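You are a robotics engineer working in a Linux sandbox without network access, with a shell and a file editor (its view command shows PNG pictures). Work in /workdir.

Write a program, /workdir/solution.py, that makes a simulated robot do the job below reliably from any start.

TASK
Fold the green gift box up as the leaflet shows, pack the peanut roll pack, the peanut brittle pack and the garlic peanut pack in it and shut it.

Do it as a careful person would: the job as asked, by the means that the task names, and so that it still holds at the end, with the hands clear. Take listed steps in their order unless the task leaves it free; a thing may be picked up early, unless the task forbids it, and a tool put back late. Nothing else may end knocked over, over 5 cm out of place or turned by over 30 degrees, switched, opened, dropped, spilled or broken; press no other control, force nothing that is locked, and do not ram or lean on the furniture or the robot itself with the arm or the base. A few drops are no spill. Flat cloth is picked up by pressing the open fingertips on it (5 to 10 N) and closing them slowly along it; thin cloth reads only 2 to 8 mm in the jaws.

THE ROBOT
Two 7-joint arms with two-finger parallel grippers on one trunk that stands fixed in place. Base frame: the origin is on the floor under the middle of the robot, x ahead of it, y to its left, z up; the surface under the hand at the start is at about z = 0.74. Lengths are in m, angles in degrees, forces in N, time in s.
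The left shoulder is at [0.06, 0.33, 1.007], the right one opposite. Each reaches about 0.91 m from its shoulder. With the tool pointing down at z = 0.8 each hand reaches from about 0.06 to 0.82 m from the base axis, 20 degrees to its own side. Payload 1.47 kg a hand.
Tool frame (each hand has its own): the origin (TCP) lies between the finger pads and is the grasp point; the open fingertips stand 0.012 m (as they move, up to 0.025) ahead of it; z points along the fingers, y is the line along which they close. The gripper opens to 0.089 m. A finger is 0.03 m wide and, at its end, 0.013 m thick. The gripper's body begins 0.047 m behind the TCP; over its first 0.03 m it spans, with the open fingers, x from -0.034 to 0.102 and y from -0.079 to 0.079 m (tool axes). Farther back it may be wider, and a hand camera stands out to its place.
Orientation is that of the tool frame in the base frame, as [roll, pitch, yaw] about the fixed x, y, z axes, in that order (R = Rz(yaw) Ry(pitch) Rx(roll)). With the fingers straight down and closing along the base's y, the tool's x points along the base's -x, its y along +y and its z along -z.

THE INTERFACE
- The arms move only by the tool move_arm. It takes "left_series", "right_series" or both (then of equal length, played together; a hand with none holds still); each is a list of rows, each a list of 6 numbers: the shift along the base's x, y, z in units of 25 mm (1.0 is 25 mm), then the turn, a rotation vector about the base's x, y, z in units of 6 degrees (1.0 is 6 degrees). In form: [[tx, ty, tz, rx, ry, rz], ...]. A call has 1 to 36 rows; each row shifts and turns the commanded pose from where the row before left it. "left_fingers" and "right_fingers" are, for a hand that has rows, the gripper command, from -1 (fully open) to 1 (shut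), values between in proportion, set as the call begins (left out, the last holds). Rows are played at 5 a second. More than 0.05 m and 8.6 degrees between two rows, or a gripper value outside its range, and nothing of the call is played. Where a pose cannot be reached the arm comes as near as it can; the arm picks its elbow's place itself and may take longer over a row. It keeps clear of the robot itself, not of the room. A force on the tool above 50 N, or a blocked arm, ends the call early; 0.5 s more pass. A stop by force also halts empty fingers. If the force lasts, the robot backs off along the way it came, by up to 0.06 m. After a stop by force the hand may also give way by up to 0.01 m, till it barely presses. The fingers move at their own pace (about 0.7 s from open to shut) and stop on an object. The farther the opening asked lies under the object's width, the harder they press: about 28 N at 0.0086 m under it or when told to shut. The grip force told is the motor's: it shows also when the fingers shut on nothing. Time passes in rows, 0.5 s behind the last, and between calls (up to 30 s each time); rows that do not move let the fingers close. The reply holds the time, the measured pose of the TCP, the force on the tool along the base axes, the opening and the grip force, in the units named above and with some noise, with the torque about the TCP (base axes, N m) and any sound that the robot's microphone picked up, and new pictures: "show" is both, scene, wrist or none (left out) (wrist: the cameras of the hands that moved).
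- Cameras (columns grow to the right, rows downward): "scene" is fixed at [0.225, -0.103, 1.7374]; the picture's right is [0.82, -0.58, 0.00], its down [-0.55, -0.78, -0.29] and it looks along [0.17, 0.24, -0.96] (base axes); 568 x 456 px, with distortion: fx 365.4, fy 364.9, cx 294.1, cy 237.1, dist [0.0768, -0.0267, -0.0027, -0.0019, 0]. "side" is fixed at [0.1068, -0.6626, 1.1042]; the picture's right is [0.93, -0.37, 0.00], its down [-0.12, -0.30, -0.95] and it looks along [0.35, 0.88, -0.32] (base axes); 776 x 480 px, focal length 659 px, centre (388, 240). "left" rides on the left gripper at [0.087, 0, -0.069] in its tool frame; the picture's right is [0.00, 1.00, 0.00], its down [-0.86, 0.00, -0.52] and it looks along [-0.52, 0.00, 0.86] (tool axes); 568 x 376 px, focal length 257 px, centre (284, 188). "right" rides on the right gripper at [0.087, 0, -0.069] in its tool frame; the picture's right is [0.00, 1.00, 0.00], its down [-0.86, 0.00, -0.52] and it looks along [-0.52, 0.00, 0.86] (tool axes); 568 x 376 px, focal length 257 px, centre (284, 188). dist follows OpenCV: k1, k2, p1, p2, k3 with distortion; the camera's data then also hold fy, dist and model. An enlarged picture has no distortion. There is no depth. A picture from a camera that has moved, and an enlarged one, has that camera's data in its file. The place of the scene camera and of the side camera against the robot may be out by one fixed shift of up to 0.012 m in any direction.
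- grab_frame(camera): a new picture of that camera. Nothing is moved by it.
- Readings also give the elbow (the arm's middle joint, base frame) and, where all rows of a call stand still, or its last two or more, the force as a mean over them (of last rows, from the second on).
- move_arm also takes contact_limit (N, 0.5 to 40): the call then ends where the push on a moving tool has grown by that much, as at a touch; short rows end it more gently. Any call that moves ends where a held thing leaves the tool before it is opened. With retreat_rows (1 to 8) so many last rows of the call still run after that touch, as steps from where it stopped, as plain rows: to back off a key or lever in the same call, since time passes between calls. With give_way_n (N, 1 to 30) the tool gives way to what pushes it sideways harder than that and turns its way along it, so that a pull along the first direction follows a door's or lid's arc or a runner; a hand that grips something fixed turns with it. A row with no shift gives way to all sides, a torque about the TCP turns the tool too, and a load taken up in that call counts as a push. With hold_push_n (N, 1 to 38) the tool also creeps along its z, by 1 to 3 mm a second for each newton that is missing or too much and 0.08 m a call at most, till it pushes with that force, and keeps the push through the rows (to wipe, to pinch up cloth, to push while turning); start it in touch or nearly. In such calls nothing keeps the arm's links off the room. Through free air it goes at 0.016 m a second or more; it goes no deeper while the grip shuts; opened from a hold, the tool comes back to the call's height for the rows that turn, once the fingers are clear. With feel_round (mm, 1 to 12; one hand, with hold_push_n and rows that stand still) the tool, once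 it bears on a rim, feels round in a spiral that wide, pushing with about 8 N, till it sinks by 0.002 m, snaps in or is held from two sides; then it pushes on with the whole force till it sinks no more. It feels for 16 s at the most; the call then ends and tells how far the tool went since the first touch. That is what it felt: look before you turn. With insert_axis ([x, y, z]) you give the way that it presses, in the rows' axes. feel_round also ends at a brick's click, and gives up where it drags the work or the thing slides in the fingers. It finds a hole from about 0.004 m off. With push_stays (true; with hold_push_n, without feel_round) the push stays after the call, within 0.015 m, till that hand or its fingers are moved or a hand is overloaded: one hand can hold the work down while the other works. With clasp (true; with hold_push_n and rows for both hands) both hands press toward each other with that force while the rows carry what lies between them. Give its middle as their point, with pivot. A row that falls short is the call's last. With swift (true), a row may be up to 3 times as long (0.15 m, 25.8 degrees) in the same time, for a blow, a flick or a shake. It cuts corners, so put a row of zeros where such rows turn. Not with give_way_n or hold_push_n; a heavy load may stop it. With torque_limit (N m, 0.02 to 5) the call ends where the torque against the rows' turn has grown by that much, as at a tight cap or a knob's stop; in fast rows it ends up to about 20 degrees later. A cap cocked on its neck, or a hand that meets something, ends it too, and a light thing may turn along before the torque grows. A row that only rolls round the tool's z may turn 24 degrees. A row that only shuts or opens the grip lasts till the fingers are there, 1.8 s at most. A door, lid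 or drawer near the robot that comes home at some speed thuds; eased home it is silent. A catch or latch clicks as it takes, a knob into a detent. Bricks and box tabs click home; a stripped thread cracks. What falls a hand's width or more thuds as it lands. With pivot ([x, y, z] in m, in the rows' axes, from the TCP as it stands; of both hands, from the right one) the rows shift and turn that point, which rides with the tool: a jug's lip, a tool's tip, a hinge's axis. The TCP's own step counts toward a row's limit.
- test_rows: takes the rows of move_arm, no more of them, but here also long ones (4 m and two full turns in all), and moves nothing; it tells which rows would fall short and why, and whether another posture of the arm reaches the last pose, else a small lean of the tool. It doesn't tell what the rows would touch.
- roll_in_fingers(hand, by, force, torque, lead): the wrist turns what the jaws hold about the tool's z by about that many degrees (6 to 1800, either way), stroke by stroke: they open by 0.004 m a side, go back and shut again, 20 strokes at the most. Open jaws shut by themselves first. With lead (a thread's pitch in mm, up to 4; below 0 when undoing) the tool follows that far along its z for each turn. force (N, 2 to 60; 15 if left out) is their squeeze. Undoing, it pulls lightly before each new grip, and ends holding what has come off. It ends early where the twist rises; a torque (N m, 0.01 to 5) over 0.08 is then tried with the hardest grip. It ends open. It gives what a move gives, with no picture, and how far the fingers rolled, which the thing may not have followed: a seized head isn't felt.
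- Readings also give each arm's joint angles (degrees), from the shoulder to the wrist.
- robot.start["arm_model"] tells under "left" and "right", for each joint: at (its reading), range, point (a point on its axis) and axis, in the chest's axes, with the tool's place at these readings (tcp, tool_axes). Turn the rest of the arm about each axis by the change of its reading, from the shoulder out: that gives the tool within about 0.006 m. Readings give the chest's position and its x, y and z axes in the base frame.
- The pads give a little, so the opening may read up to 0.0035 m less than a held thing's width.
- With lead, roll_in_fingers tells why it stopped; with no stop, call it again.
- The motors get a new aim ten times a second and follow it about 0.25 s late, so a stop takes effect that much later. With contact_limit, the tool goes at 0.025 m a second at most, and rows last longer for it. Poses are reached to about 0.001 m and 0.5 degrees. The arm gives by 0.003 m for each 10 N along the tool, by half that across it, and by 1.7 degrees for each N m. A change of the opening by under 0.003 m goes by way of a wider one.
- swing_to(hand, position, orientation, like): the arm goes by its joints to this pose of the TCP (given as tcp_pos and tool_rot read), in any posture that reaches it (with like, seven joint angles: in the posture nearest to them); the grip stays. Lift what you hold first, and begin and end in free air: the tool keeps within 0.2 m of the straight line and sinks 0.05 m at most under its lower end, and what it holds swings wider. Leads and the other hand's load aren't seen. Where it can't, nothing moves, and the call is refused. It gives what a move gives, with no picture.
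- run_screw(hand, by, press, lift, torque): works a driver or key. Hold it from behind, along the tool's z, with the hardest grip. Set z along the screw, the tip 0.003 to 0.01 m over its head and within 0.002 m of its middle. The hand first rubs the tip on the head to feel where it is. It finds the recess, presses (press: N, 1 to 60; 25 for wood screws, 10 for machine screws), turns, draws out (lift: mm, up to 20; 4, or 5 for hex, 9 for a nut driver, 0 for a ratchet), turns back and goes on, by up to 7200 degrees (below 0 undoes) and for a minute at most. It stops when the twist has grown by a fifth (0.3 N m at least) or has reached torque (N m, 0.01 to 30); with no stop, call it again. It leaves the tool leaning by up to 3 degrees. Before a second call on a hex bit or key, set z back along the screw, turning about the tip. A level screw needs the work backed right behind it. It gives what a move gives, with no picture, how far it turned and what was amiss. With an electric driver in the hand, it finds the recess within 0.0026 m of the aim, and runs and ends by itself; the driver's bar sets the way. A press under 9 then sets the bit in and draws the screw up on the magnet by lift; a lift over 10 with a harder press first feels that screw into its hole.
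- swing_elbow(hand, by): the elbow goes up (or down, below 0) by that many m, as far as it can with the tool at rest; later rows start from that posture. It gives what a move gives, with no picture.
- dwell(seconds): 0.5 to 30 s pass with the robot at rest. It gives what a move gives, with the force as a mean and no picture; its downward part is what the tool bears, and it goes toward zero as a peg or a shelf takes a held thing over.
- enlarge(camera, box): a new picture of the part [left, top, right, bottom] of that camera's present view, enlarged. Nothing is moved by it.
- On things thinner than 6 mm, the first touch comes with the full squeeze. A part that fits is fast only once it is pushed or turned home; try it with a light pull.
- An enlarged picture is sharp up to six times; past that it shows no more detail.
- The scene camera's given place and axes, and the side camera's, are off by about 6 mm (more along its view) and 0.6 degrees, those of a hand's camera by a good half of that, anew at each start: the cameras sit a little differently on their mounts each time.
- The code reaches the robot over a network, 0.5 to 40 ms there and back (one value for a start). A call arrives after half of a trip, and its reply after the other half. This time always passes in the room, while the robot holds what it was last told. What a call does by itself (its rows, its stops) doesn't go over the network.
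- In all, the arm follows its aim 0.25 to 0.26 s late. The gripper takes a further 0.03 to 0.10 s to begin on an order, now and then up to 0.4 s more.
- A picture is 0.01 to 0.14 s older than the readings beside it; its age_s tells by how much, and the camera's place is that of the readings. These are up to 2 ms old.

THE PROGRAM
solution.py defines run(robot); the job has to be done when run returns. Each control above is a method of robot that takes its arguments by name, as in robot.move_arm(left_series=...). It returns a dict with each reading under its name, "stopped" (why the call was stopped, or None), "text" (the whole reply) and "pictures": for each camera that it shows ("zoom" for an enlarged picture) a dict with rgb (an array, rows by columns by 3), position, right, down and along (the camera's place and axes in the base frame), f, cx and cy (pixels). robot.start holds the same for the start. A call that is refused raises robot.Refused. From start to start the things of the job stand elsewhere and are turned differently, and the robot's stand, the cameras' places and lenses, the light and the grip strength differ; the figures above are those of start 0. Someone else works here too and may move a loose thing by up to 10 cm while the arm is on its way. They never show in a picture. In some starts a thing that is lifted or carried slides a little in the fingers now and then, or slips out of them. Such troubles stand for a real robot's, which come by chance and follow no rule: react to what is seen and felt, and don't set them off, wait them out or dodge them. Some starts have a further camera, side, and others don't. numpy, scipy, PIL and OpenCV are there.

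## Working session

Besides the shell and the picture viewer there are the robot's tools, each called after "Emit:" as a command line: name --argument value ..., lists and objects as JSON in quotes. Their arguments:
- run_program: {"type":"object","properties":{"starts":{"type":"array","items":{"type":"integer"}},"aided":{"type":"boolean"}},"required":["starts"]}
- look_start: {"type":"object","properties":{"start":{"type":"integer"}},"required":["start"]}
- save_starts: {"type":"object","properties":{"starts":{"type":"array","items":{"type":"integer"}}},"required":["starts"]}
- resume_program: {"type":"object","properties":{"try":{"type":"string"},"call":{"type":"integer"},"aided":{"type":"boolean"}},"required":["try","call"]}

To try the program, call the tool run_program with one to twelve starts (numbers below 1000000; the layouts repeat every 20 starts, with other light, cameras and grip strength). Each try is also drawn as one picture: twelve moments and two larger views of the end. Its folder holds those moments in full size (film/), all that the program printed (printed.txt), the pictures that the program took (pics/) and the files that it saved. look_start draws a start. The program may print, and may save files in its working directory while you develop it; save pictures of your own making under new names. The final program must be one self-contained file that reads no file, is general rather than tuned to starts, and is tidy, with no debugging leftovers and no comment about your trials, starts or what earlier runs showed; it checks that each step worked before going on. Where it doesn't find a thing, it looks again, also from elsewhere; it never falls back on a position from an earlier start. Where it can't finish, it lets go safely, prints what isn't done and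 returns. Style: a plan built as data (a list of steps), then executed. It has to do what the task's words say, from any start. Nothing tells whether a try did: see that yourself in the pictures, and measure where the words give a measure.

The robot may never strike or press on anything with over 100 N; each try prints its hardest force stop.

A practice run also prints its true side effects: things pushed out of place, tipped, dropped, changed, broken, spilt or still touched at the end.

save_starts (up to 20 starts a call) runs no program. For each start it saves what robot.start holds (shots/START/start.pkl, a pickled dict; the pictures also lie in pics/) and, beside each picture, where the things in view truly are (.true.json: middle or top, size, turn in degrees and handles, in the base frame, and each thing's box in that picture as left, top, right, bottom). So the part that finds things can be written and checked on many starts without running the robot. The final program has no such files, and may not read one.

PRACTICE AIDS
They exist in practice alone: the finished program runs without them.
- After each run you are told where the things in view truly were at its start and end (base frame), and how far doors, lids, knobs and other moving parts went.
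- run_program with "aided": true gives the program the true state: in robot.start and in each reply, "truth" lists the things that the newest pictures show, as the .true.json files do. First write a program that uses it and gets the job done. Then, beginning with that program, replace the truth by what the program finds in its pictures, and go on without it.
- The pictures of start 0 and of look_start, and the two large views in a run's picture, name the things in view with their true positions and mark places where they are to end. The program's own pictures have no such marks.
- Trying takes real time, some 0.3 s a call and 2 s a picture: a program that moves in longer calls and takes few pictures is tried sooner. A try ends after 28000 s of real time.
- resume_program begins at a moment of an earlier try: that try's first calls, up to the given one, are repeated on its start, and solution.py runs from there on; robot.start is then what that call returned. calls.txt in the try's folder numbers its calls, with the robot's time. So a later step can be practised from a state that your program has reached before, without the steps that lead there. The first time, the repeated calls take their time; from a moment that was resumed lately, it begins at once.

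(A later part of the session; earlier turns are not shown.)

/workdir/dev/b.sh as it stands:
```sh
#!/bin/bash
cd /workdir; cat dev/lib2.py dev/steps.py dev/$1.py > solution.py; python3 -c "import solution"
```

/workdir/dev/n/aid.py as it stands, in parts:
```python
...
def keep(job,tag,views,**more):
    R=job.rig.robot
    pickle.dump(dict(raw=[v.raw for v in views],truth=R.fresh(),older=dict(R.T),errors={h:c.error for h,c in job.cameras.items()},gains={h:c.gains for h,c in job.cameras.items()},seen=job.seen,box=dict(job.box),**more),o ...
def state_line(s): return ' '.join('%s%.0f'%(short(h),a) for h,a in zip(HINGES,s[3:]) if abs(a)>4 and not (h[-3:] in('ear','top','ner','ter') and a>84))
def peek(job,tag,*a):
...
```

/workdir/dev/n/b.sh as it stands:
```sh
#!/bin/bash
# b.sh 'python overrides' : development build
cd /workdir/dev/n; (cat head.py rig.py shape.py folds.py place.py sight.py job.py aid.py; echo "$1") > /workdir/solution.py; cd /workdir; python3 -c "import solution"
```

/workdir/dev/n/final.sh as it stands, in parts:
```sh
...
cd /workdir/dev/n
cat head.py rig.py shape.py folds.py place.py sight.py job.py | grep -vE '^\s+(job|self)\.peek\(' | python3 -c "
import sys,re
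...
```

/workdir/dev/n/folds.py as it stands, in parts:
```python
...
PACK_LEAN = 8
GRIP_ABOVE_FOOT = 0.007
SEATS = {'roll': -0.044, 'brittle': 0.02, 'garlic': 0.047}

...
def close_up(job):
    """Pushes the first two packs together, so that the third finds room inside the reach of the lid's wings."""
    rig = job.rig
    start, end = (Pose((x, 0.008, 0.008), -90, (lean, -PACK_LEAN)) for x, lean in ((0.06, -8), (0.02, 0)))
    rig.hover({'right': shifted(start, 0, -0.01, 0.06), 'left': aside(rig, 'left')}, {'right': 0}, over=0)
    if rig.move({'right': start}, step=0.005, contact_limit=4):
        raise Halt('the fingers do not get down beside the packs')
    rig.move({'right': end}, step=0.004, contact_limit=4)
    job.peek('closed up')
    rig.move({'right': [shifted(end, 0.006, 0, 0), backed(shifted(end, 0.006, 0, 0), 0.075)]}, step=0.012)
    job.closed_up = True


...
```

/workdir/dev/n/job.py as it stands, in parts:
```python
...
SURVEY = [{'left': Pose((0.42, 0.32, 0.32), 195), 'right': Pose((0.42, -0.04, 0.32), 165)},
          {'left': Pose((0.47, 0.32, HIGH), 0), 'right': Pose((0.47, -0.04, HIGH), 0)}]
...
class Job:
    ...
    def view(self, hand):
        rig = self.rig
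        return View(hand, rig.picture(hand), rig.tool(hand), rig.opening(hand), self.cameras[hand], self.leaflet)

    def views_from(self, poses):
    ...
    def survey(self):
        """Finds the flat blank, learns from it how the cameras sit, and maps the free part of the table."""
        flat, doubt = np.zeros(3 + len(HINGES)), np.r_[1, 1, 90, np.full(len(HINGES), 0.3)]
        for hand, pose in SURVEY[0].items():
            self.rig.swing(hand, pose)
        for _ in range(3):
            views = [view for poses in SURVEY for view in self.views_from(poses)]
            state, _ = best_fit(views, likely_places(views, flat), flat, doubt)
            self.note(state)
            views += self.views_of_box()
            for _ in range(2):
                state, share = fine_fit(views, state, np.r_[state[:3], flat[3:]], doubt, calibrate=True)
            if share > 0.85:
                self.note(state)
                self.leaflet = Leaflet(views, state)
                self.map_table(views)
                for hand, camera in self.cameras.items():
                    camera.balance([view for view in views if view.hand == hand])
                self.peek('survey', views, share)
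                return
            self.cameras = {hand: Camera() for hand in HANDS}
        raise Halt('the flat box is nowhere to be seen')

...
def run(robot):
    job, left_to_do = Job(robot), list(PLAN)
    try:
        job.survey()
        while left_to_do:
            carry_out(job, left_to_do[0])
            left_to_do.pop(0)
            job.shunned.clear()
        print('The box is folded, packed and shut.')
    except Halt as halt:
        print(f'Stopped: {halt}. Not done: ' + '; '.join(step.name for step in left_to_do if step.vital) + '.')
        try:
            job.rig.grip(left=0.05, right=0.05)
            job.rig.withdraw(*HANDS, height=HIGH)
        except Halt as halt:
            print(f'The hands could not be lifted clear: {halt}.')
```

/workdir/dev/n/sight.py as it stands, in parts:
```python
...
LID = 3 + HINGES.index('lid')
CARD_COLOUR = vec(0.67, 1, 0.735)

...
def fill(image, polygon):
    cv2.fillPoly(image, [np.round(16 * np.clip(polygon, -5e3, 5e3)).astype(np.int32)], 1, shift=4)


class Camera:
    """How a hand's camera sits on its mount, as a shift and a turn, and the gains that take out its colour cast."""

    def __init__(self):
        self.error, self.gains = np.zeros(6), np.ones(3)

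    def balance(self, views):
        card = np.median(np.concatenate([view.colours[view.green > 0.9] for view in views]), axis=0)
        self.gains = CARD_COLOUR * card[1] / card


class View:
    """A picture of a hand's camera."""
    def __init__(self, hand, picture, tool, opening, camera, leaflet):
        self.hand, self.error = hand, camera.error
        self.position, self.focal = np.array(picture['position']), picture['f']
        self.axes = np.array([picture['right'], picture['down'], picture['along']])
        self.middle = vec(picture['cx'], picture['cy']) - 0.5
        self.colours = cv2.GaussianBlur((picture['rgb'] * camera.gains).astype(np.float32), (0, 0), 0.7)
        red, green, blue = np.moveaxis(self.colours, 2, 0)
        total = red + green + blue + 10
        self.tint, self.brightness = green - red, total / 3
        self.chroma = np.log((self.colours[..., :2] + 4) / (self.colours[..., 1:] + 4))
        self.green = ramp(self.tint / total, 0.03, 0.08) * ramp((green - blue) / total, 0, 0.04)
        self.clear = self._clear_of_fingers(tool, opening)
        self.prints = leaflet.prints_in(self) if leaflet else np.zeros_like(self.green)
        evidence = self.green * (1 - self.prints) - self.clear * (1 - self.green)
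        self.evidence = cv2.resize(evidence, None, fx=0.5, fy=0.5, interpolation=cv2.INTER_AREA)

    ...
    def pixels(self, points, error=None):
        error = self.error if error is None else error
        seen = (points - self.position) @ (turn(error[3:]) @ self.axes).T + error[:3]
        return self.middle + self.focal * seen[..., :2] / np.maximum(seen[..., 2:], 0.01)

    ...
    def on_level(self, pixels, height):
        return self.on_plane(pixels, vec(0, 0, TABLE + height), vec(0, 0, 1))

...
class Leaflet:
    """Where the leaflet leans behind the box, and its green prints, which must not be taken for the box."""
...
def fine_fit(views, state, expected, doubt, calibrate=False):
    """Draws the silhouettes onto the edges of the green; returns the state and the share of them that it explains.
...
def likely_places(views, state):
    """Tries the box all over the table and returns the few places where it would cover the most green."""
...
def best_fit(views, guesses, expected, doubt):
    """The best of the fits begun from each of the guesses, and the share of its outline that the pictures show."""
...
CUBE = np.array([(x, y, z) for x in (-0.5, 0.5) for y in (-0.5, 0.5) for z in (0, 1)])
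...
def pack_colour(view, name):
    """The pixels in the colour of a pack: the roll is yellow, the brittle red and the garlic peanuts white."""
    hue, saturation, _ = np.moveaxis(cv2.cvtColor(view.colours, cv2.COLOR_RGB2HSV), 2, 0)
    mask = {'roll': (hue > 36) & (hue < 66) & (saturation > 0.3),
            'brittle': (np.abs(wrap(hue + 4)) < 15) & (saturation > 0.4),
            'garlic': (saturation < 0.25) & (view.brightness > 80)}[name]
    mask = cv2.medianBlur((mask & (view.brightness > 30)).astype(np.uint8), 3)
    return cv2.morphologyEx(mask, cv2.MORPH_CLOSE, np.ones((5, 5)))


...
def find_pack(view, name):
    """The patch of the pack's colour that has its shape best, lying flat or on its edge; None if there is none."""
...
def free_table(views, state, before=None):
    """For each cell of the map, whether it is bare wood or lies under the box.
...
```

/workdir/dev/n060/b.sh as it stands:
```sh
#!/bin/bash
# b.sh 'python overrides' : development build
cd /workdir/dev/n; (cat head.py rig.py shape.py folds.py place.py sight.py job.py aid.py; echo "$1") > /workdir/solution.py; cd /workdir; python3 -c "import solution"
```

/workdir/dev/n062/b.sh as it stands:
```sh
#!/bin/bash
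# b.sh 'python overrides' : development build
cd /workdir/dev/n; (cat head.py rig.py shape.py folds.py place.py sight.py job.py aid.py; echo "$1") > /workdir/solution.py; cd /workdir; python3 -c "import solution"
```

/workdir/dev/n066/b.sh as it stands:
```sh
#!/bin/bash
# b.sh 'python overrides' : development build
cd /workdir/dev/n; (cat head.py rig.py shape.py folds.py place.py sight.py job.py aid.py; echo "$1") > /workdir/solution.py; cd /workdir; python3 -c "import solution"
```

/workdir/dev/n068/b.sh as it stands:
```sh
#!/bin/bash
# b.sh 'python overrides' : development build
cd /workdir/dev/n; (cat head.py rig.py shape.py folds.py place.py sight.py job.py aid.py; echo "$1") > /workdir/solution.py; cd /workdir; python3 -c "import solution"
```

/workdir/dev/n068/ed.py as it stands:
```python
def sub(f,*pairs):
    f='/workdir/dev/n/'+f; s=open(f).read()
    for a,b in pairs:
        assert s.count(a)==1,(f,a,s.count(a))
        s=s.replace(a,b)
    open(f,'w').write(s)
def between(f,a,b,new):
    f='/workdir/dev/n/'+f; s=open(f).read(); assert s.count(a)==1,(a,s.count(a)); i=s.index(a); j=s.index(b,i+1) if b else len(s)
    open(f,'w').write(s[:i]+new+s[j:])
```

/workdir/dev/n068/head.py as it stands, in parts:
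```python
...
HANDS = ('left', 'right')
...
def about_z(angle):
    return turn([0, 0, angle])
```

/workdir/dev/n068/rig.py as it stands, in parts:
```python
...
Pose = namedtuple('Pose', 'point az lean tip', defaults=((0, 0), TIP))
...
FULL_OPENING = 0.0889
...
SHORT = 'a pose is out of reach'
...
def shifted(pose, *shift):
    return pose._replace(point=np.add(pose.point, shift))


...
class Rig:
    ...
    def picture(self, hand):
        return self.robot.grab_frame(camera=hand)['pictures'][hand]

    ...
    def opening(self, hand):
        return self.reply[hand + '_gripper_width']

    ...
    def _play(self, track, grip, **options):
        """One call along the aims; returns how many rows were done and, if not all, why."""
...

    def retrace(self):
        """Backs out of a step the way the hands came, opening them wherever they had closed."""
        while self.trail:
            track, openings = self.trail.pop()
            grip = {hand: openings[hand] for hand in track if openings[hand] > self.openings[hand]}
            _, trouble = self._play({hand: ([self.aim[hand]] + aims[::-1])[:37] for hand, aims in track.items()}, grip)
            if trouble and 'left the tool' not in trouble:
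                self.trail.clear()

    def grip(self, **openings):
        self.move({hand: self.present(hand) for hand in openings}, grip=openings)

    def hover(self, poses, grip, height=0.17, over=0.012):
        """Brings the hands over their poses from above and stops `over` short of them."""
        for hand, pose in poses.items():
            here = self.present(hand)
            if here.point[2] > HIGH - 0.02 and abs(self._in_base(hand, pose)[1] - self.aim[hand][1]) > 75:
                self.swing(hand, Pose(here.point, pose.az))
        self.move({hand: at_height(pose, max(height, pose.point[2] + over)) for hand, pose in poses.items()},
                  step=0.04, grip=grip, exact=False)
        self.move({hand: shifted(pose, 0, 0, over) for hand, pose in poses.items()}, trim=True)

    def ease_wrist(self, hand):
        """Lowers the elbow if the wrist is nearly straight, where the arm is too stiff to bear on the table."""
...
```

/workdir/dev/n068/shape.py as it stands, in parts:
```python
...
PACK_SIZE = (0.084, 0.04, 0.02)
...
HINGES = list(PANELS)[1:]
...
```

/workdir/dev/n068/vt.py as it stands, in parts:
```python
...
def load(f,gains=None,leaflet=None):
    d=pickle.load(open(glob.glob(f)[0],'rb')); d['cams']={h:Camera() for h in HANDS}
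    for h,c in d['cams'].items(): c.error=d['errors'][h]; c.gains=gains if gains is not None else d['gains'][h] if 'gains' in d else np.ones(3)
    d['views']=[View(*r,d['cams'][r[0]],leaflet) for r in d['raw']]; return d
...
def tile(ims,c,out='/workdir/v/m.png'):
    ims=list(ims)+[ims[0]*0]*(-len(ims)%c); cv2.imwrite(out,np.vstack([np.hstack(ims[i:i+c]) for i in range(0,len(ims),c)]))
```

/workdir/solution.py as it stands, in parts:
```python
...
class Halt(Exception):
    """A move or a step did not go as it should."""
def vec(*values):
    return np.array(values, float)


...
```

```bash
cd /workdir; cat > dev/n/cast.py <<'E'
exec(open('/workdir/dev/n/vt.py').read())
d=pickle.load(open(D+'surveys.pk','rb'))
def est(views):
    c=np.concatenate([v.colours[v.clear>0][::7] for v in views])+4
    s=np.log(c[:,1]/c[:,0])+0.5*np.log(c[:,1]/c[:,2])
    lo,hi=np.percentile(s,[93,98]); return np.median(c[(s>lo)&(s<hi)]-4,axis=0)
for k,raws in d.items():
    out=k
    for h in HANDS:
        V=[View(*r,Camera(),None) for r in raws if r[0]==h]
        e=est(V[:2]); cam=Camera(); cam.gains=CARD_COLOUR*e[1]/e
        W=[View(*r,cam,None) for r in raws if r[0]==h]
        c=np.median(np.concatenate([v.colours[v.green>.9] for v in W]),axis=0)/cam.gains
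        fr=np.mean([np.mean(v.green>.9) for v in W[:2]])
        out+='  | est %.2f %.2f  fin %.2f %.2f G%.0f frac %.2f'%(e[0]/e[1],e[2]/e[1],c[0]/c[1],c[2]/c[1],c[1],fr)
    print(out)
E
python3 dev/n/cast.py
```

```text
20  | est 0.62 0.72  fin 0.64 0.73 G109 frac 0.21  | est 0.65 0.71  fin 0.66 0.71 G96 frac 0.16
21  | est 0.67 0.72  fin 0.68 0.72 G96 frac 0.19  | est 0.66 0.71  fin 0.67 0.72 G105 frac 0.17
22  | est 0.69 0.70  fin 0.71 0.71 G96 frac 0.22  | est 0.68 0.70  fin 0.70 0.71 G79 frac 0.15
23  | est 0.66 0.69  fin 0.68 0.70 G90 frac 0.22  | est 0.68 0.69  fin 0.69 0.70 G104 frac 0.20
25  | est 0.64 0.75  fin 0.66 0.75 G112 frac 0.21  | est 0.62 0.73  fin 0.64 0.74 G107 frac 0.20
28  | est 0.66 0.68  fin 0.67 0.69 G82 frac 0.16  | est 0.65 0.70  fin 0.66 0.70 G100 frac 0.16
32  | est 0.63 0.74  fin 0.65 0.75 G114 frac 0.21  | est 0.66 0.72  fin 0.67 0.73 G109 frac 0.17
33  | est 0.64 0.71  fin 0.65 0.71 G115 frac 0.15  | est 0.63 0.72  fin 0.64 0.72 G123 frac 0.22
34  | est 0.64 0.74  fin 0.65 0.74 G111 frac 0.22  | est 0.58 0.78  fin 0.59 0.79 G118 frac 0.13
37  | est 0.64 0.72  fin 0.66 0.72 G113 frac 0.22  | est 0.65 0.68  fin 0.67 0.69 G102 frac 0.15
38  | est 0.65 0.76  fin 0.66 0.76 G112 frac 0.21  | est 0.65 0.76  fin 0.67 0.77 G118 frac 0.21
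39  | est 0.64 0.72  fin 0.66 0.73 G109 frac 0.21  | est 0.63 0.74  fin 0.65 0.75 G130 frac 0.17
40  | est 0.65 0.73  fin 0.66 0.74 G118 frac 0.21  | est 0.64 0.70  fin 0.66 0.71 G123 frac 0.16
42  | est 0.64 0.75  fin 0.65 0.76 G100 frac 0.21  | est 0.65 0.74  fin 0.66 0.74 G120 frac 0.15
44  | est 0.64 0.71  fin 0.66 0.72 G108 frac 0.20  | est 0.65 0.71  fin 0.67 0.72 G118 frac 0.20
45  | est 0.65 0.73  fin 0.66 0.73 G91 frac 0.20  | est 0.66 0.71  fin 0.68 0.72 G98 frac 0.20
46  | est 0.64 0.75  fin 0.65 0.75 G109 frac 0.23  | est 0.59 0.79  fin 0.61 0.80 G121 frac 0.20
47  | est 0.67 0.71  fin 0.69 0.72 G114 frac 0.22  | est 0.67 0.70  fin 0.68 0.70 G104 frac 0.18
49  | est 0.60 0.78  fin 0.61 0.78 G96 frac 0.17  | est 0.61 0.77  fin 0.62 0.78 G98 frac 0.16
50  | est 0.60 0.78  fin 0.61 0.78 G105 frac 0.22  | est 0.61 0.77  fin 0.63 0.78 G109 frac 0.21
51  | est 0.64 0.74  fin 0.65 0.74 G113 frac 0.19  | est 0.66 0.71  fin 0.67 0.72 G125 frac 0.21
52  | est 0.67 0.72  fin 0.69 0.73 G104 frac 0.21  | est 0.70 0.71  fin 0.72 0.72 G104 frac 0.17
53  | est 0.72 0.70  fin 0.73 0.70 G113 frac 0.15  | est 0.66 0.70  fin 0.68 0.71 G106 frac 0.23
58  | est 0.63 0.70  fin 0.64 0.70 G73 frac 0.21  | est 0.60 0.73  fin 0.62 0.74 G134 frac 0.21
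41  | est 0.65 0.69  fin 0.66 0.70 G96 frac 0.20  | est 0.67 0.69  fin 0.69 0.69 G99 frac 0.17
43  | est 0.66 0.73  fin 0.68 0.74 G113 frac 0.22  | est 0.64 0.73  fin 0.66 0.74 G124 frac 0.20
48  | est 0.64 0.76  fin 0.65 0.76 G96 frac 0.17  | est 0.68 0.74  fin 0.69 0.74 G111 frac 0.16
54  | est 0.63 0.76  fin 0.64 0.77 G122 frac 0.22  | est 0.66 0.72  fin 0.67 0.72 G99 frac 0.12
55  | est 0.65 0.72  fin 0.66 0.73 G85 frac 0.22  | est 0.67 0.72  fin 0.69 0.73 G102 frac 0.21
56  | est 0.65 0.73  fin 0.67 0.73 G99 frac 0.20  | est 0.63 0.75  fin 0.65 0.76 G119 frac 0.20
57  | est 0.63 0.73  fin 0.65 0.74 G107 frac 0.21  | est 0.66 0.71  fin 0.68 0.72 G108 frac 0.15
59  | est 0.66 0.72  fin 0.67 0.73 G101 frac 0.22  | est 0.63 0.72  fin 0.65 0.72 G98 frac 0.17
66  | est 0.63 0.75  fin 0.65 0.76 G102 frac 0.23  | est 0.67 0.74  fin 0.69 0.75 G115 frac 0.20
71  | est 0.66 0.72  fin 0.67 0.73 G117 frac 0.20  | est 0.65 0.71  fin 0.67 0.71 G118 frac 0.21
72  | est 0.64 0.74  fin 0.66 0.74 G109 frac 0.21  | est 0.64 0.73  fin 0.65 0.74 G103 frac 0.17
1000  | est 0.64 0.77  fin 0.66 0.77 G104 frac 0.21  | est 0.65 0.75  fin 0.66 0.76 G91 frac 0.16
1001  | est 0.64 0.71  fin 0.66 0.72 G113 frac 0.19  | est 0.65 0.72  fin 0.66 0.73 G127 frac 0.17
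1002  | est 0.64 0.75  fin 0.65 0.76 G106 frac 0.22  | est 0.67 0.73  fin 0.68 0.73 G105 frac 0.15
1003  | est 0.63 0.73  fin 0.65 0.74 G98 frac 0.22  | est 0.64 0.72  fin 0.65 0.72 G104 frac 0.20
1004  | est 0.66 0.72  fin 0.68 0.73 G123 frac 0.20  | est 0.63 0.73  fin 0.65 0.74 G124 frac 0.21
1005  | est 0.87 0.56  fin 0.89 0.56 G80 frac 0.21  | est 0.65 0.74  fin 0.67 0.75 G99 frac 0.20
1006  | est 0.62 0.72  fin 0.64 0.73 G109 frac 0.23  | est 0.65 0.72  fin 0.67 0.72 G119 frac 0.20
1007  | est 0.64 0.73  fin 0.66 0.74 G107 frac 0.22  | est 0.67 0.71  fin 0.68 0.72 G104 frac 0.18
1008  | est 0.63 0.76  fin 0.64 0.77 G112 frac 0.16  | est 0.66 0.74  fin 0.68 0.74 G110 frac 0.16
1009  | est 0.62 0.78  fin 0.63 0.78 G123 frac 0.17  | est 0.62 0.78  fin 0.63 0.78 G117 frac 0.16
1010  | est 0.65 0.73  fin 0.66 0.74 G117 frac 0.22  | est 0.63 0.74  fin 0.65 0.74 G120 frac 0.21
1011  | est 0.65 0.74  fin 0.67 0.74 G113 frac 0.20  | est 0.64 0.73  fin 0.65 0.74 G130 frac 0.21
```

```bash
cd /workdir; cp -r dev/n dev/n069; cp solution.py dev/solution069.py; python3 - <<'E'
import sys
sys.path.insert(0,'/workdir/dev/n'); from ed import *
print(open('/workdir/dev/n/ed.py').read())
sub('folds.py',("'brittle': 0.02,","'brittle': 0.018,"),
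("    start, end = (Pose((x, 0.008, 0.008), -90, (lean, -PACK_LEAN)) for x, lean in ((0.06, -8), (0.02, 0)))\n",
 "    start, end = Pose((0.061, 0.008, 0.011), -90, (-16, -PACK_LEAN)), Pose((0.02, 0.008, 0.008), -90, (0, -PACK_LEAN))\n"),
("{'right': shifted(start, 0, -0.01, 0.06), 'left'","{'right': shifted(start, -0.005, -0.01, 0.06), 'left'"))
between('rig.py','    def retrace(self):','    def grip(self','''    def retrace(self):
        """Backs out of a step the way the hands came, opening them wherever they had closed; else it lets go."""
        try:
            while self.trail:
                track, openings = self.trail.pop()
                grip = {hand: openings[hand] for hand in track if openings[hand] > self.openings[hand]}
                way_back = {hand: ([self.aim[hand]] + aims[::-1])[:37] for hand, aims in track.items()}
                done, trouble = self._play(way_back, grip)
                astray = max(np.linalg.norm(self.aim[hand][0] - aims[0][0]) for hand, aims in track.items())
                if trouble and 'left the tool' in trouble:
                    self.trail.append(({hand: aims[:len(aims) - done] for hand, aims in track.items()}, openings))
                elif trouble and (trouble != SHORT or astray > 0.015):
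                    raise Halt(trouble)
        except Halt as halt:
            print(f'Backing out: {halt}.')
            self.let_go()

    def let_go(self):
        self.trail.clear()
        self._play({hand: [self.aim[hand]] * 5 for hand in HANDS},
                   {hand: min(self.opening(hand) + 0.025, FULL_OPENING) for hand in HANDS})

''')
sub('sight.py',("CARD_COLOUR = vec(0.67, 1, 0.735)","CARD_COLOUR = vec(70.5, 108, 78.5)"),
("and the gains that take out its colour cast.","and the gains that even out its colours."),
('''        card = np.median(np.concatenate([view.colours[view.green > 0.9] for view in views]), axis=0)
        self.gains = CARD_COLOUR * card[1] / card
''','''        """Sets the gains by the flat blank, which is the greenest thing in these views whatever their cast."""
        colours = np.concatenate([view.colours[view.clear > 0] for view in views])
        greenness = np.log(colours + 4) @ (-1, 1.5, -0.5)
        low, high = np.percentile(greenness, (93, 98))
        self.gains = self.gains * CARD_COLOUR / np.median(colours[(greenness >= low) & (greenness <= high)], axis=0)
'''),
("        self.hand, self.error = hand, camera.error\n","        self.hand, self.error, self.source = hand, camera.error, (hand, picture, tool, opening, camera, leaflet)\n"),
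("        self.colours = cv2.GaussianBlur((picture['rgb'] * camera.gains).astype(np.float32), (0, 0), 0.7)\n",
 "        colours = np.minimum(picture['rgb'] * camera.gains, 255 * camera.gains.min())\n        self.colours = cv2.GaussianBlur(colours.astype(np.float32), (0, 0), 0.7)\n"))
sub('job.py',('''            views = [view for poses in SURVEY for view in self.views_from(poses)]
''','''            views = [view for poses in SURVEY for view in self.views_from(poses)]
            for hand, camera in self.cameras.items():
                camera.balance([view for view in views if view.hand == hand])
            views = [View(*view.source) for view in views]
'''),('''                for hand, camera in self.cameras.items():
                    camera.balance([view for view in views if view.hand == hand])
                self.peek('survey\'''','''                self.peek('survey\''''),
("            job.rig.grip(left=0.05, right=0.05)\n","            job.rig.let_go()\n"))
sub('aid.py',("raw=[v.raw for v in views]","raw=[v.source[:4] for v in views]"))
E
sed -n '/def survey/,/def doubt/p' dev/n/job.py; ls; ls tries 2>/dev/null | tail -5; df -h /workdir | tail -1
```

```text
def sub(f,*pairs):
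    f='/workdir/dev/n/'+f; s=open(f).read()
    for a,b in pairs:
        assert s.count(a)==1,(f,a,s.count(a))
        s=s.replace(a,b)
    open(f,'w').write(s)
def between(f,a,b,new):
    f='/workdir/dev/n/'+f; s=open(f).read(); assert s.count(a)==1,(a,s.count(a)); i=s.index(a); j=s.index(b,i+1) if b else len(s)
    open(f,'w').write(s[:i]+new+s[j:])

    def survey(self):
        """Finds the flat blank, learns from it how the cameras sit, and maps the free part of the table."""
        flat, doubt = np.zeros(3 + len(HINGES)), np.r_[1, 1, 90, np.full(len(HINGES), 0.3)]
        for hand, pose in SURVEY[0].items():
            self.rig.swing(hand, pose)
        for _ in range(3):
            views = [view for poses in SURVEY for view in self.views_from(poses)]
            for hand, camera in self.cameras.items():
                camera.balance([view for view in views if view.hand == hand])
            views = [View(*view.source) for view in views]
            state, _ = best_fit(views, likely_places(views, flat), flat, doubt)
            self.note(state)
            views += self.views_of_box()
            for _ in range(2):
                state, share = fine_fit(views, state, np.r_[state[:3], flat[3:]], doubt, calibrate=True)
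            if share > 0.85:
                self.note(state)
                self.leaflet = Leaflet(views, state)
                self.map_table(views)
                self.peek('survey', views, share)
                return
            self.cameras = {hand: Camera() for hand in HANDS}
        raise Halt('the flat box is nowhere to be seen')

    def doubt(self):
dev
pics
runs
shots
solution.py
start0
v
/dev/vda        252G  8.9G   73G  11% /
```

```bash
cd /workdir; ls runs | tail -8; ls runs/*068*/ | head; ls runs/*068*/*/ | head -30; cat dev/lg.sh; for r in 062 063 064 065 066 067 068; do ls runs/*$r*/*/*pack_*.pk2 runs/*$r*/*/*/*pack_*.pk2 2>/dev/null | wc -l; done
```

```text
069_start1004
069_start1005
069_start1006
069_start1007
069_start1008
069_start1009
069_start1010
069_start1011
runs/068_start40/:
calls.txt
film
film.png
j015.pk
j034.pk
j056.pk
j080.pk
j102.pk
j118.pk
runs/068_start40/film/:
00_0s.png
01_43s.png
02_99s.png
03_142s.png
04_200s.png
05_318s.png
06_449s.png
07_693s.png
08_812s.png
09_949s.png
10_1182s.png
11_1338s.png

runs/068_start40/pics/:
000_left.json
000_left.png
000_right.json
000_right.png
000_scene.json
000_scene.png
000_side.json
000_side.png
005_left.json
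005_left.png
006_right.json
006_right.png
011_left.json
011_left.png
012_right.json
#!/bin/bash
# lg.sh run from to [all]
awk -v a=$2 -v b=$3 -v all=$4 '{n=$2+0} $1!="held" && n>=a && n<=b && (all!="" || $1==">" || $1=="!!" || $1=="#")' /workdir/runs/$1/log.txt | sed -E 's/\(the readings are.*//; s/; the commanded pose.*//; s/ real=[0-9]+//; s/\[\(.*//; s/ +/ /g; s/\[ /[/g; s/\. / /g; s/\.\]/]/g; s/the //g; s/to a handy place //; s/stopped in row/row/' | cut -c1-190
0
0
0
0
0
0
0
```

```bash
cd /workdir; ls runs/068_start40 | tr '\n' ' '; ls runs/*/k*_pack_*.pk2 | wc -l; cat > dev/n/cast2.py <<'E'
exec(open('/workdir/dev/n/vt.py').read())
d=pickle.load(open(D+'surveys.pk','rb'))
def spoil(r,g):
    p=dict(r[1]); p['rgb']=np.clip(p['rgb']*np.array(g),0,255).astype('u1'); return (r[0],p,r[2],r[3])
def survey(raws):
    cams={h:Camera() for h in HANDS}
    flat, doubt = np.zeros(3 + len(HINGES)), np.r_[1, 1, 90, np.full(len(HINGES), 0.3)]
    views=[View(*r,cams[r[0]],None) for r in raws[:4]]
    for h,c in cams.items(): c.balance([v for v in views if v.hand==h])
    views=[View(*v.source) for v in views]
    state,_=best_fit(views,likely_places(views,flat),flat,doubt)
    views+=[View(*r,cams[r[0]],None) for r in raws[4:]]
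    for _ in range(2): state,share=fine_fit(views,state,np.r_[state[:3],flat[3:]],doubt,calibrate=True)
    return state,share,views,cams
if __name__=='__main__':
  for k in sys.argv[1:]:
    for g in ((1,1,1),(1.35,1,.75),(.7,1,1.3),(1.9,1.8,1.6),(.45,.45,.5)):
        if k=='1005' and g!=(1,1,1): continue
        t=time.time(); s,q,V,c=survey([spoil(r,g) for r in d[k]]); L=Leaflet(V,s); F=free_table(V,s)
        print(k,g,'q%.2f'%q,s[:3]*(1000,1000,1),np.round(L.place,3),F.sum(),'%.0fs'%(time.time()-t),flush=True)
E
(OMP_NUM_THREADS=1 python3 dev/n/cast2.py 1005 1000 > /tmp/a.txt &  OMP_NUM_THREADS=1 python3 dev/n/cast2.py 54 > /tmp/b.txt; wait); cat /tmp/a.txt /tmp/b.txt
```

```text
calls.txt film film.png j015.pk j034.pk j056.pk j080.pk j102.pk j118.pk j130.pk j149.pk j169.pk j195.pk j215.pk j238.pk j263.pk j276.pk j312.pk j325.pk j358.pk j371.pk j394.pk j421.pk j433.pk j457.pk j469.pk j483.pk j499.pk j517.pk j531.pk j554.pk j564.pk j577.pk j591.pk j613.pk j627.pk j668.pk j686.pk k015_survey.pk2 k034_moveboxto.pk2 k056_raisefrontwall.pk2 k080_standtuckflap.pk2 k102_raisebackwall.pk2 k118_creasbackwall.pk2 k130_moveboxto.pk2 k149_foldleftears.pk2 k169_foldrightears.pk2 k195_standleftinner.pk2 k215_raiseleftouter.pk2 k238_standrightinner.pk2 k263_raiserightouter.pk2 k276_moveboxto.pk2 k312_rollrightinner.pk2 k325_moveboxto.pk2 k358_rollleftinner.pk2 k371_moveboxto.pk2 k374_pack_roll.pk2 k378_pack_roll.pk2 k394_putrollpack.pk2 k398_pack_brittle.pk2 k402_pack_brittle.pk2 k405_pack_brittle.pk2 k421_putbrittpack.pk2 k433_makeroombetwe.pk2 k437_pack_garlic.pk2 k441_pack_garlic.pk2 k457_putgarlipack.pk2 k469_foldrightlid.pk2 k483_moveboxto.pk2 k499_foldrightlid.pk2 k517_foldleftlid.pk2 k531_foldtuckflap.pk2 k554_shutlid.pk2 k564_foldtuckflap.pk2 k577_moveboxto.pk2 k591_foldtuckflap.pk2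 k613_shutlid.pk2 k627_foldtuckflap.pk2 k668_shutlid.pk2 k686_presslidhome.pk2 k704_presslidhome.pk2 log.txt p460_halt.jpg p536_lid_caught.jpg p539_lid_held.jpg p544_lid_on.jpg p547_halt.jpg p556_halt.jpg p596_lid_caught.jpg p599_lid_held.jpg p604_lid_on.jpg p607_halt.jpg p632_lid_caught.jpg p635_lid_held.jpg p640_lid_on.jpg p643_lid_on.jpg p646_lid_on.jpg p651_lid_open_jaws.jpg p654_lid_home.jpg p657_lid_home.jpg p660_lid_let_go.jpg p662_halt.jpg p672_lid_home.jpg p675_lid_home.jpg p678_lid_let_go.jpg p680_halt.jpg p690_lid_home.jpg p693_lid_home.jpg p696_lid_let_go.jpg p698_halt.jpg pics printed.txt s461_halt.jpg s537_lid_caught.jpg s540_lid_held.jpg s545_lid_on.jpg s548_halt.jpg s557_halt.jpg s597_lid_caught.jpg s600_lid_held.jpg s605_lid_on.jpg s608_halt.jpg s633_lid_caught.jpg s636_lid_held.jpg s641_lid_on.jpg s644_lid_on.jpg s647_lid_on.jpg s652_lid_open_jaws.jpg s655_lid_home.jpg s658_lid_home.jpg s661_lid_let_go.jpg s663_halt.jpg s673_lid_home.jpg s676_lid_home.jpg s679_lid_let_go.jpg s681_halt.jpg s691_lid_home.jpg s694_lid_home.jpg s697_lid_let_go.jpg s699_halt.jpg solution.py 351
1005 (1, 1, 1) q1.00 [468.47 118.25 -73.61] [ 0.75 -4.  ] 19806 4s
1000 (1, 1, 1) q0.99 [472.2  223.2   19.43] [0.7 0. ] 18902 5s
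1000 (1.35, 1, 0.75) q0.99 [472.2  223.19  19.43] [0.7 0. ] 18879 5s
1000 (0.7, 1, 1.3) q0.99 [472.21 223.19  19.43] [0.7 0. ] 18804 5s
1000 (1.9, 1.8, 1.6) q0.99 [472.3  223.18  19.44] [0.7 0. ] 17693 6s
1000 (0.45, 0.45, 0.5) q0.99 [472.2  223.2   19.43] [0.7 0. ] 18886 5s
54 (1, 1, 1) q0.97 [393.61 303.77 -46.15] [ 0.69 -8.  ] 20315 4s
54 (1.35, 1, 0.75) q0.97 [393.63 303.76 -46.16] [ 0.69 -8.  ] 20285 4s
54 (0.7, 1, 1.3) q0.97 [393.65 303.75 -46.16] [ 0.69 -8.  ] 20194 5s
54 (1.9, 1.8, 1.6) q0.97 [393.77 303.73 -46.2 ] [ 0.69 -8.  ] 20238 5s
54 (0.45, 0.45, 0.5) q0.97 [393.62 303.77 -46.16] [ 0.69 -8.  ] 20300 7s
```

```bash
cd /workdir; cat > dev/n/cast3.py <<'E'
exec(open('/workdir/dev/n/cast2.py').read().split("if __name__")[0])
runs=sorted(glob.glob('/workdir/runs/06[4-8]_start*'))[int(sys.argv[1])::2]
for g in ((1,1,1),(1.35,1,.75),(.7,1,1.3),(1.7,1.6,1.5),(.45,.45,.5)):
    errs=[]; miss=[]
    for run in runs[::1 if g==(1,1,1) else 2]:
        sv=glob.glob(run+'/k*_survey.pk2')
        if not sv: continue
        S=pickle.load(open(sv[0],'rb')); cam=Camera(); cam.error=S['errors']['right']
        cam.balance([View(*spoil(r,g),cam,None) for r in S['raw'][:4] if r[0]=='right'])
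        for f in sorted(glob.glob(run+'/k*_pack_*.pk2')):
            K=pickle.load(open(f,'rb')); name=f.split('_')[-1][:-4]
            t=[t for k,t in K['truth'].items() if name in k and k.endswith('pack')]
            p=find_pack(View(*spoil(K['raw'][0],g),cam,None),name)
            if not t: 
                if p: miss.append(('ghost',f[14:]))
                continue
            if p is None: miss.append((f[14:-4],)); continue
            e=np.linalg.norm(p.foot[:2]-t[0]['centre'][:2])*1000; errs.append(e)
            if e>6: miss.append((f[14:-4],round(e),round(p.match,2)))
    print(g,len(errs),'median %.1f max %.1f'%(np.median(errs),max(errs)),miss,flush=True)
E
(OMP_NUM_THREADS=1 python3 dev/n/cast3.py 0 > /tmp/a.txt &  OMP_NUM_THREADS=1 python3 dev/n/cast3.py 1 > /tmp/b.txt; wait); cut -c1-900 /tmp/a.txt /tmp/b.txt
```

```text
(1, 1, 1) 79 median 1.4 max 11.0 [('067_start40/k364_pack_roll', 11, np.float64(0.85)), ('068_start40/k374_pack_roll', 9, np.float64(0.89))]
(1.35, 1, 0.75) 42 median 0.9 max 16.8 [('067_start40/k364_pack_roll',), ('068_start40/k374_pack_roll', 17, np.float64(0.75))]
(0.7, 1, 1.3) 43 median 1.0 max 481.8 [('067_start40/k364_pack_roll', 482, np.float64(0.82)), ('068_start40/k374_pack_roll', 16, np.float64(0.78))]
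(1.7, 1.6, 1.5) 41 median 1.1 max 489.7 [('067_start40/k364_pack_roll', 490, np.float64(0.82)), ('067_start40/k430_pack_garlic',), ('068_start40/k374_pack_roll',)]
(0.45, 0.45, 0.5) 43 median 1.0 max 10.8 [('067_start40/k364_pack_roll', 11, np.float64(0.86)), ('068_start40/k374_pack_roll', 7, np.float64(0.9)), ('068_start49/k398_pack_garlic', 6, np.float64(0.86))]
(1, 1, 1) 74 median 1.2 max 5.0 []
(1.35, 1, 0.75) 38 median 1.3 max 2.6 []
(0.7, 1, 1.3) 38 median 1.4 max 3.9 []
(1.7, 1.6, 1.5) 37 median 1.6 max 124.7 [('068_start66/k345_pack_roll',), ('068_start66/k349_pack_roll', 125, np.float64(0.9))]
(0.45, 0.45, 0.5) 38 median 1.2 max 2.7 []
```

```bash
cd /workdir; cat > dev/n/cast4.py <<'E'
exec(open('/workdir/dev/n/cast2.py').read().split("if __name__")[0])
ims=[]
for run,f,g in (('067_start40','k364_pack_roll',(1,1,1)),('067_start40','k364_pack_roll',(.7,1,1.3)),('068_start66','k349_pack_roll',(1.7,1.6,1.5)),('067_start40','k430_pack_garlic',(1.7,1.6,1.5))):
    run='/workdir/runs/'+run
    S=pickle.load(open(glob.glob(run+'/k*_survey.pk2')[0],'rb')); cam=Camera(); cam.error=S['errors']['right']
    cam.balance([View(*spoil(r,g),cam,None) for r in S['raw'][:4] if r[0]=='right'])
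    K=pickle.load(open(run+'/'+f+'.pk2','rb')); v=View(*spoil(K['raw'][0],g),cam,None); name=f.split('_')[-1]
    im=np.clip(v.colours,0,255).astype('u1')[...,::-1].copy(); m=pack_colour(v,name)
    cv2.drawContours(im,cv2.findContours(m,cv2.RETR_EXTERNAL,cv2.CHAIN_APPROX_NONE)[0],-1,(255,0,255),1); ims.append(im); print(cam.gains)
tile(ims,2)
E
python3 dev/n/cast4.py
```

```text
[0.88 0.87 0.9 ]
[1.26 0.87 0.69]
[0.54 0.59 0.62]
[0.53 0.55 0.61]
```

View /workdir/v/m.png

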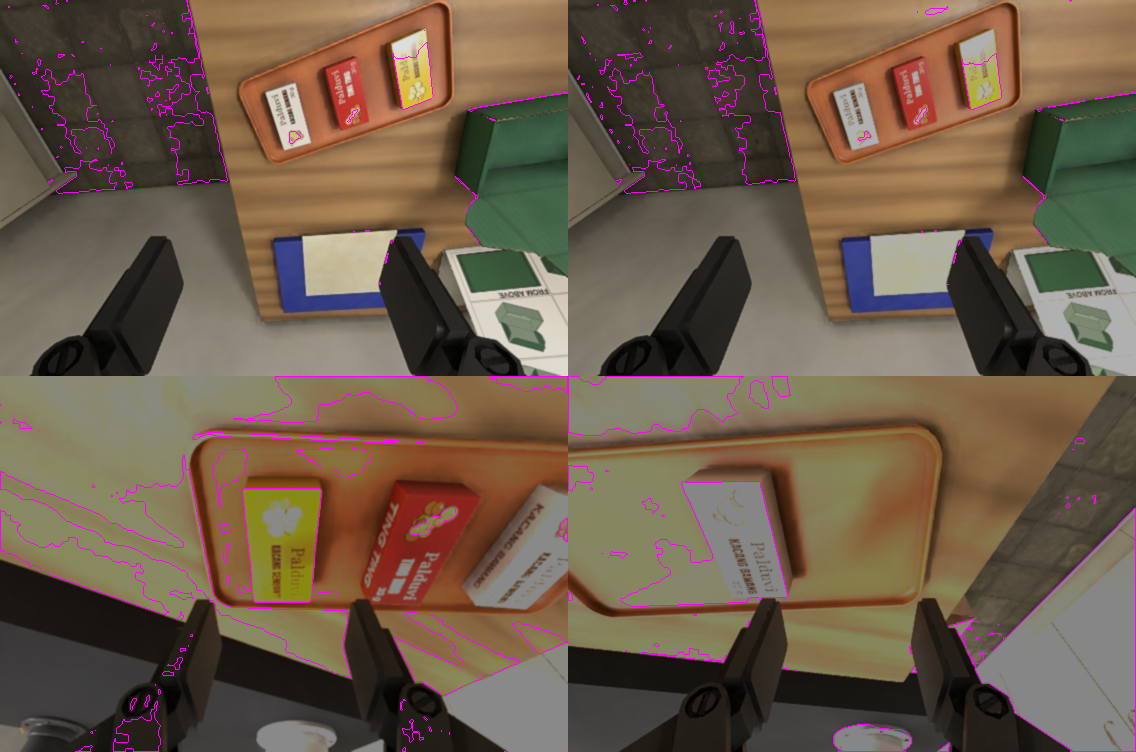

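```bash
cd /workdir; cat > dev/n/cast5.py <<'E'
exec(open('/workdir/dev/n/cast2.py').read().split("if __name__")[0])
rows=[]
for run in sorted(glob.glob('/workdir/runs/06[6-8]_start*')):
    sv=glob.glob(run+'/k*_survey.pk2')
    S=pickle.load(open(sv[0],'rb')); cams={h:Camera() for h in HANDS}
    for h,cam in cams.items():
        cam.error=S['errors'][h]; cam.balance([View(*r,cam,None) for r in S['raw'][:4] if r[0]==h])
    out=run[14:]
    for f in sorted(glob.glob(run+'/k*_pack_roll.pk2'))+sorted(glob.glob(run+'/k*_put*.pk2')):
        K=pickle.load(open(f,'rb')); t=[t for k,t in K['truth'].items() if 'roll' in k and k.endswith('pack')]
        if not t: continue
        for r in K['raw']:
            v=View(*r,cams[r[0]],None); m=pack_colour(v,'roll')>0
            c=(CUBE[1::2]*PACK_SIZE*(.9,.9,0))@about_z(t[0]['yaw']).T+vec(*t[0]['centre'])+(0,0,.01); im=np.zeros(m.shape,'u1'); fill(im,cv2.convexHull(v.pixels(c).astype('f4'))[:,0])
            b=v.brightness[m&(im>0)]
            if len(b)>50: out+=' %s%d/%d'%('' if 'pack_' in f else 'in',np.percentile(b,10),np.median(b))
    print(out)
K=pickle.load(open('/workdir/runs/067_start40/k364_pack_roll.pk2','rb')); cam=Camera(); cam.gains=vec(.88,.87,.9); v=View(*K['raw'][0],cam,None); m=pack_colour(v,'roll')>0; print(np.percentile(v.brightness[:190,:220][m[:190,:220]],[50,90,99]))
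E
python3 dev/n/cast5.py
```

```text
Traceback (most recent call last):
  File "/workdir/dev/n/cast5.py", line 5, in <module>
    S=pickle.load(open(sv[0],'rb')); cams={h:Camera() for h in HANDS}
                       ~~^^^
IndexError: list index out of range
```

```bash
cd /workdir; sed -i "s|^    S=pickle.load(open(sv\[0\]|    if not sv: continue\n&|" dev/n/cast5.py; python3 dev/n/cast5.py
```

```text
067_start40 153/169 105/132 106/134 in70/91 in67/95 in64/85 in57/81 in61/81 in55/78
067_start41 108/138 88/127 in64/84 in74/95 in65/88 in69/91 in59/79 in67/84
067_start43 109/136 84/133 in80/115 in94/125 in89/125 in92/120 in75/117 in82/113
067_start48 115/141 91/121 in78/108 in79/101 in77/107 in83/111 in72/99 in74/97
067_start49 106/124 101/120 119/139 101/120 115/136 106/125 123/143 99/120 in109/132 in115/140 in104/128 in120/142 in114/135 in115/136 in105/125 in111/133
067_start50 115/154 75/125 in91/131 in93/133 in100/142 in92/129 in93/137 in91/128
067_start53 104/136 87/111 in85/117 in88/112 in82/112 in86/109 in68/95 in83/112
067_start54 106/129 97/135 in65/84 in65/78 in63/83 in69/82 in59/78 in64/76
067_start55 110/138 91/117 in78/121 in86/112 in76/121 in83/106 in70/115 in84/109
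067_start56 99/136 76/122 in79/115 in66/101 in73/106 in67/106 in79/113 in60/90
067_start57 112/142 84/122 in63/79 in58/73 in66/81 in67/89 in60/74 in58/75
067_start59 112/135 84/122 in58/83 in71/88 in59/84 in69/84 in55/77 in65/80
068_start40 146/164 112/141 in68/92 in61/86 in63/88 in64/92 in61/81 in57/81
068_start41 103/133 91/133 in80/98 in62/81 in82/101 in60/78 in72/91 in59/80 in64/72 in64/88
068_start43 110/137 74/117 in78/112 in83/113 in80/114 in91/119 in77/109 in82/114
068_start48 111/135 94/124 in73/110 in72/94 in68/102 in82/105 in68/105 in75/96
068_start49 112/130 107/126 in64/83 in69/88 in63/80 in66/85 in57/73 in57/74 in69/87 in53/71
068_start53 106/139 93/117 in88/123 in88/114 in82/114 in88/111 in77/109 in75/102
068_start55 111/143 103/136 in76/118 in75/101 in71/114 in84/112 in66/110 in71/97
068_start57 114/144 98/140 in66/81 in66/83 in68/85 in68/86 in54/68 in58/75
068_start59 114/138 81/121 in59/82 in67/82 in60/81 in70/87 in55/77 in59/75
068_start66 156/173 97/142 in70/89 in66/93 in67/85 in63/89 in74/91 in58/83
068_start71 121/146 87/117 in67/91 in81/106 in71/97 in82/106 in62/84 in69/90
068_start72 107/138 103/132 in64/83 in70/87 in60/79 in64/81 in54/71 in59/75
[50.07 57.02 61.3 ]
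```

```bash
cd /workdir; python3 - <<'E'
import sys
sys.path.insert(0,'/workdir/dev/n'); from ed import *
sub('sight.py',("    hue, saturation, _ = np.moveaxis","    hue, saturation, value = np.moveaxis"),("(mask & (view.brightness > 30))","(mask & (value > 66))"))
E
cat > dev/n/cast6.py <<'E'
exec(open('/workdir/dev/n/cast2.py').read().split("if __name__")[0])
def areas(views,frame,name):
    out=[]
    for view in views:
        patches = cv2.morphologyEx(pack_colour(view, name), cv2.MORPH_OPEN, np.ones((5, 5)))
        rows, columns = np.nonzero(patches & view.clear)
        points = (view.on_level(np.c_[columns, rows], 0.022) - vec(*frame[:2], 0)) @ about_z(frame[2])
        points = points[(np.abs(points[:, 0]) < 0.09) & (np.abs(points[:, 1]) < 0.055)]
        out.append(len(np.unique(np.round(points[:, :2] / 0.004), axis=0)) * 0.004 ** 2/(PACK_SIZE[0] * PACK_SIZE[1]))
    return max(out)
R={(n,i):[] for n in SEATS for i in (0,1)}
for run in sorted(glob.glob('/workdir/runs/06[4-8]_start*')):
    sv=glob.glob(run+'/k*_survey.pk2')
    if not sv: continue
    S=pickle.load(open(sv[0],'rb')); cams={h:Camera() for h in HANDS}
    for h,cam in cams.items():
        cam.error=S['errors'][h]; cam.balance([View(*r,cam,None) for r in S['raw'][:4] if r[0]==h])
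    for f in sorted(glob.glob(run+'/k*_put*.pk2')):
        K=pickle.load(open(f,'rb')); V=[View(*r,cams[r[0]],None) for r in K['raw']]; s=K['state']
        for n in SEATS:
            t=[t for k,t in K['truth'].items() if n in k and k.endswith('pack')]
            ins=int(bool(t) and np.hypot(*(s[:2]-t[0]['centre'][:2]))<.08); R[n,ins].append(areas(V,s,n))
for k,v in R.items(): print(k,len(v),np.sort(v)[:5] if k[1] else np.sort(v)[-5:])
E
sed -i 's/for g in ((1,1,1),(1.35,1,.75),(.7,1,1.3),(1.7,1.6,1.5),(.45,.45,.5)):/for g in ((1,1,1),(1.35,1,.75),(.7,1,1.3),(1.3,1.3,1.3)):/' dev/n/cast3.py
(OMP_NUM_THREADS=1 python3 dev/n/cast3.py 0 > /tmp/a.txt &  OMP_NUM_THREADS=1 python3 dev/n/cast3.py 1 > /tmp/b.txt; wait); cut -c1-600 /tmp/a.txt /tmp/b.txt; python3 dev/n/cast6.py
```

```text
(1, 1, 1) 79 median 1.5 max 11.0 [('067_start40/k364_pack_roll', 11, np.float64(0.85)), ('068_start40/k374_pack_roll', 9, np.float64(0.89))]
(1.35, 1, 0.75) 42 median 0.9 max 16.8 [('067_start40/k364_pack_roll',), ('068_start40/k374_pack_roll', 17, np.float64(0.75))]
(0.7, 1, 1.3) 42 median 0.9 max 16.3 [('067_start40/k364_pack_roll',), ('068_start40/k374_pack_roll', 16, np.float64(0.78))]
(1.3, 1.3, 1.3) 42 median 0.9 max 16.5 [('067_start40/k364_pack_roll',), ('068_start40/k374_pack_roll', 17, np.float64(0.77))]
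(1, 1, 1) 74 median 1.2 max 5.0 []
(1.35, 1, 0.75) 38 median 1.4 max 3.4 []
(0.7, 1, 1.3) 38 median 1.4 max 3.9 []
(1.3, 1.3, 1.3) 38 median 1.4 max 3.9 []
('roll', 0) 4 [0. 0. 0. 0.]
('roll', 1) 71 [1.09 1.1  1.1  1.1  1.12]
('brittle', 0) 27 [0. 0. 0. 0. 0.]
('brittle', 1) 48 [0.8  0.8  0.82 0.82 0.83]
('garlic', 0) 52 [0. 0. 0. 0. 0.]
('garlic', 1) 23 [1.   1.02 1.03 1.03 1.04]
```

```bash
cd /workdir; dev/n/b.sh "PEEK=('halt','closed'); SYNC=False; CYCLES=0"
```

```text
(no output)
```

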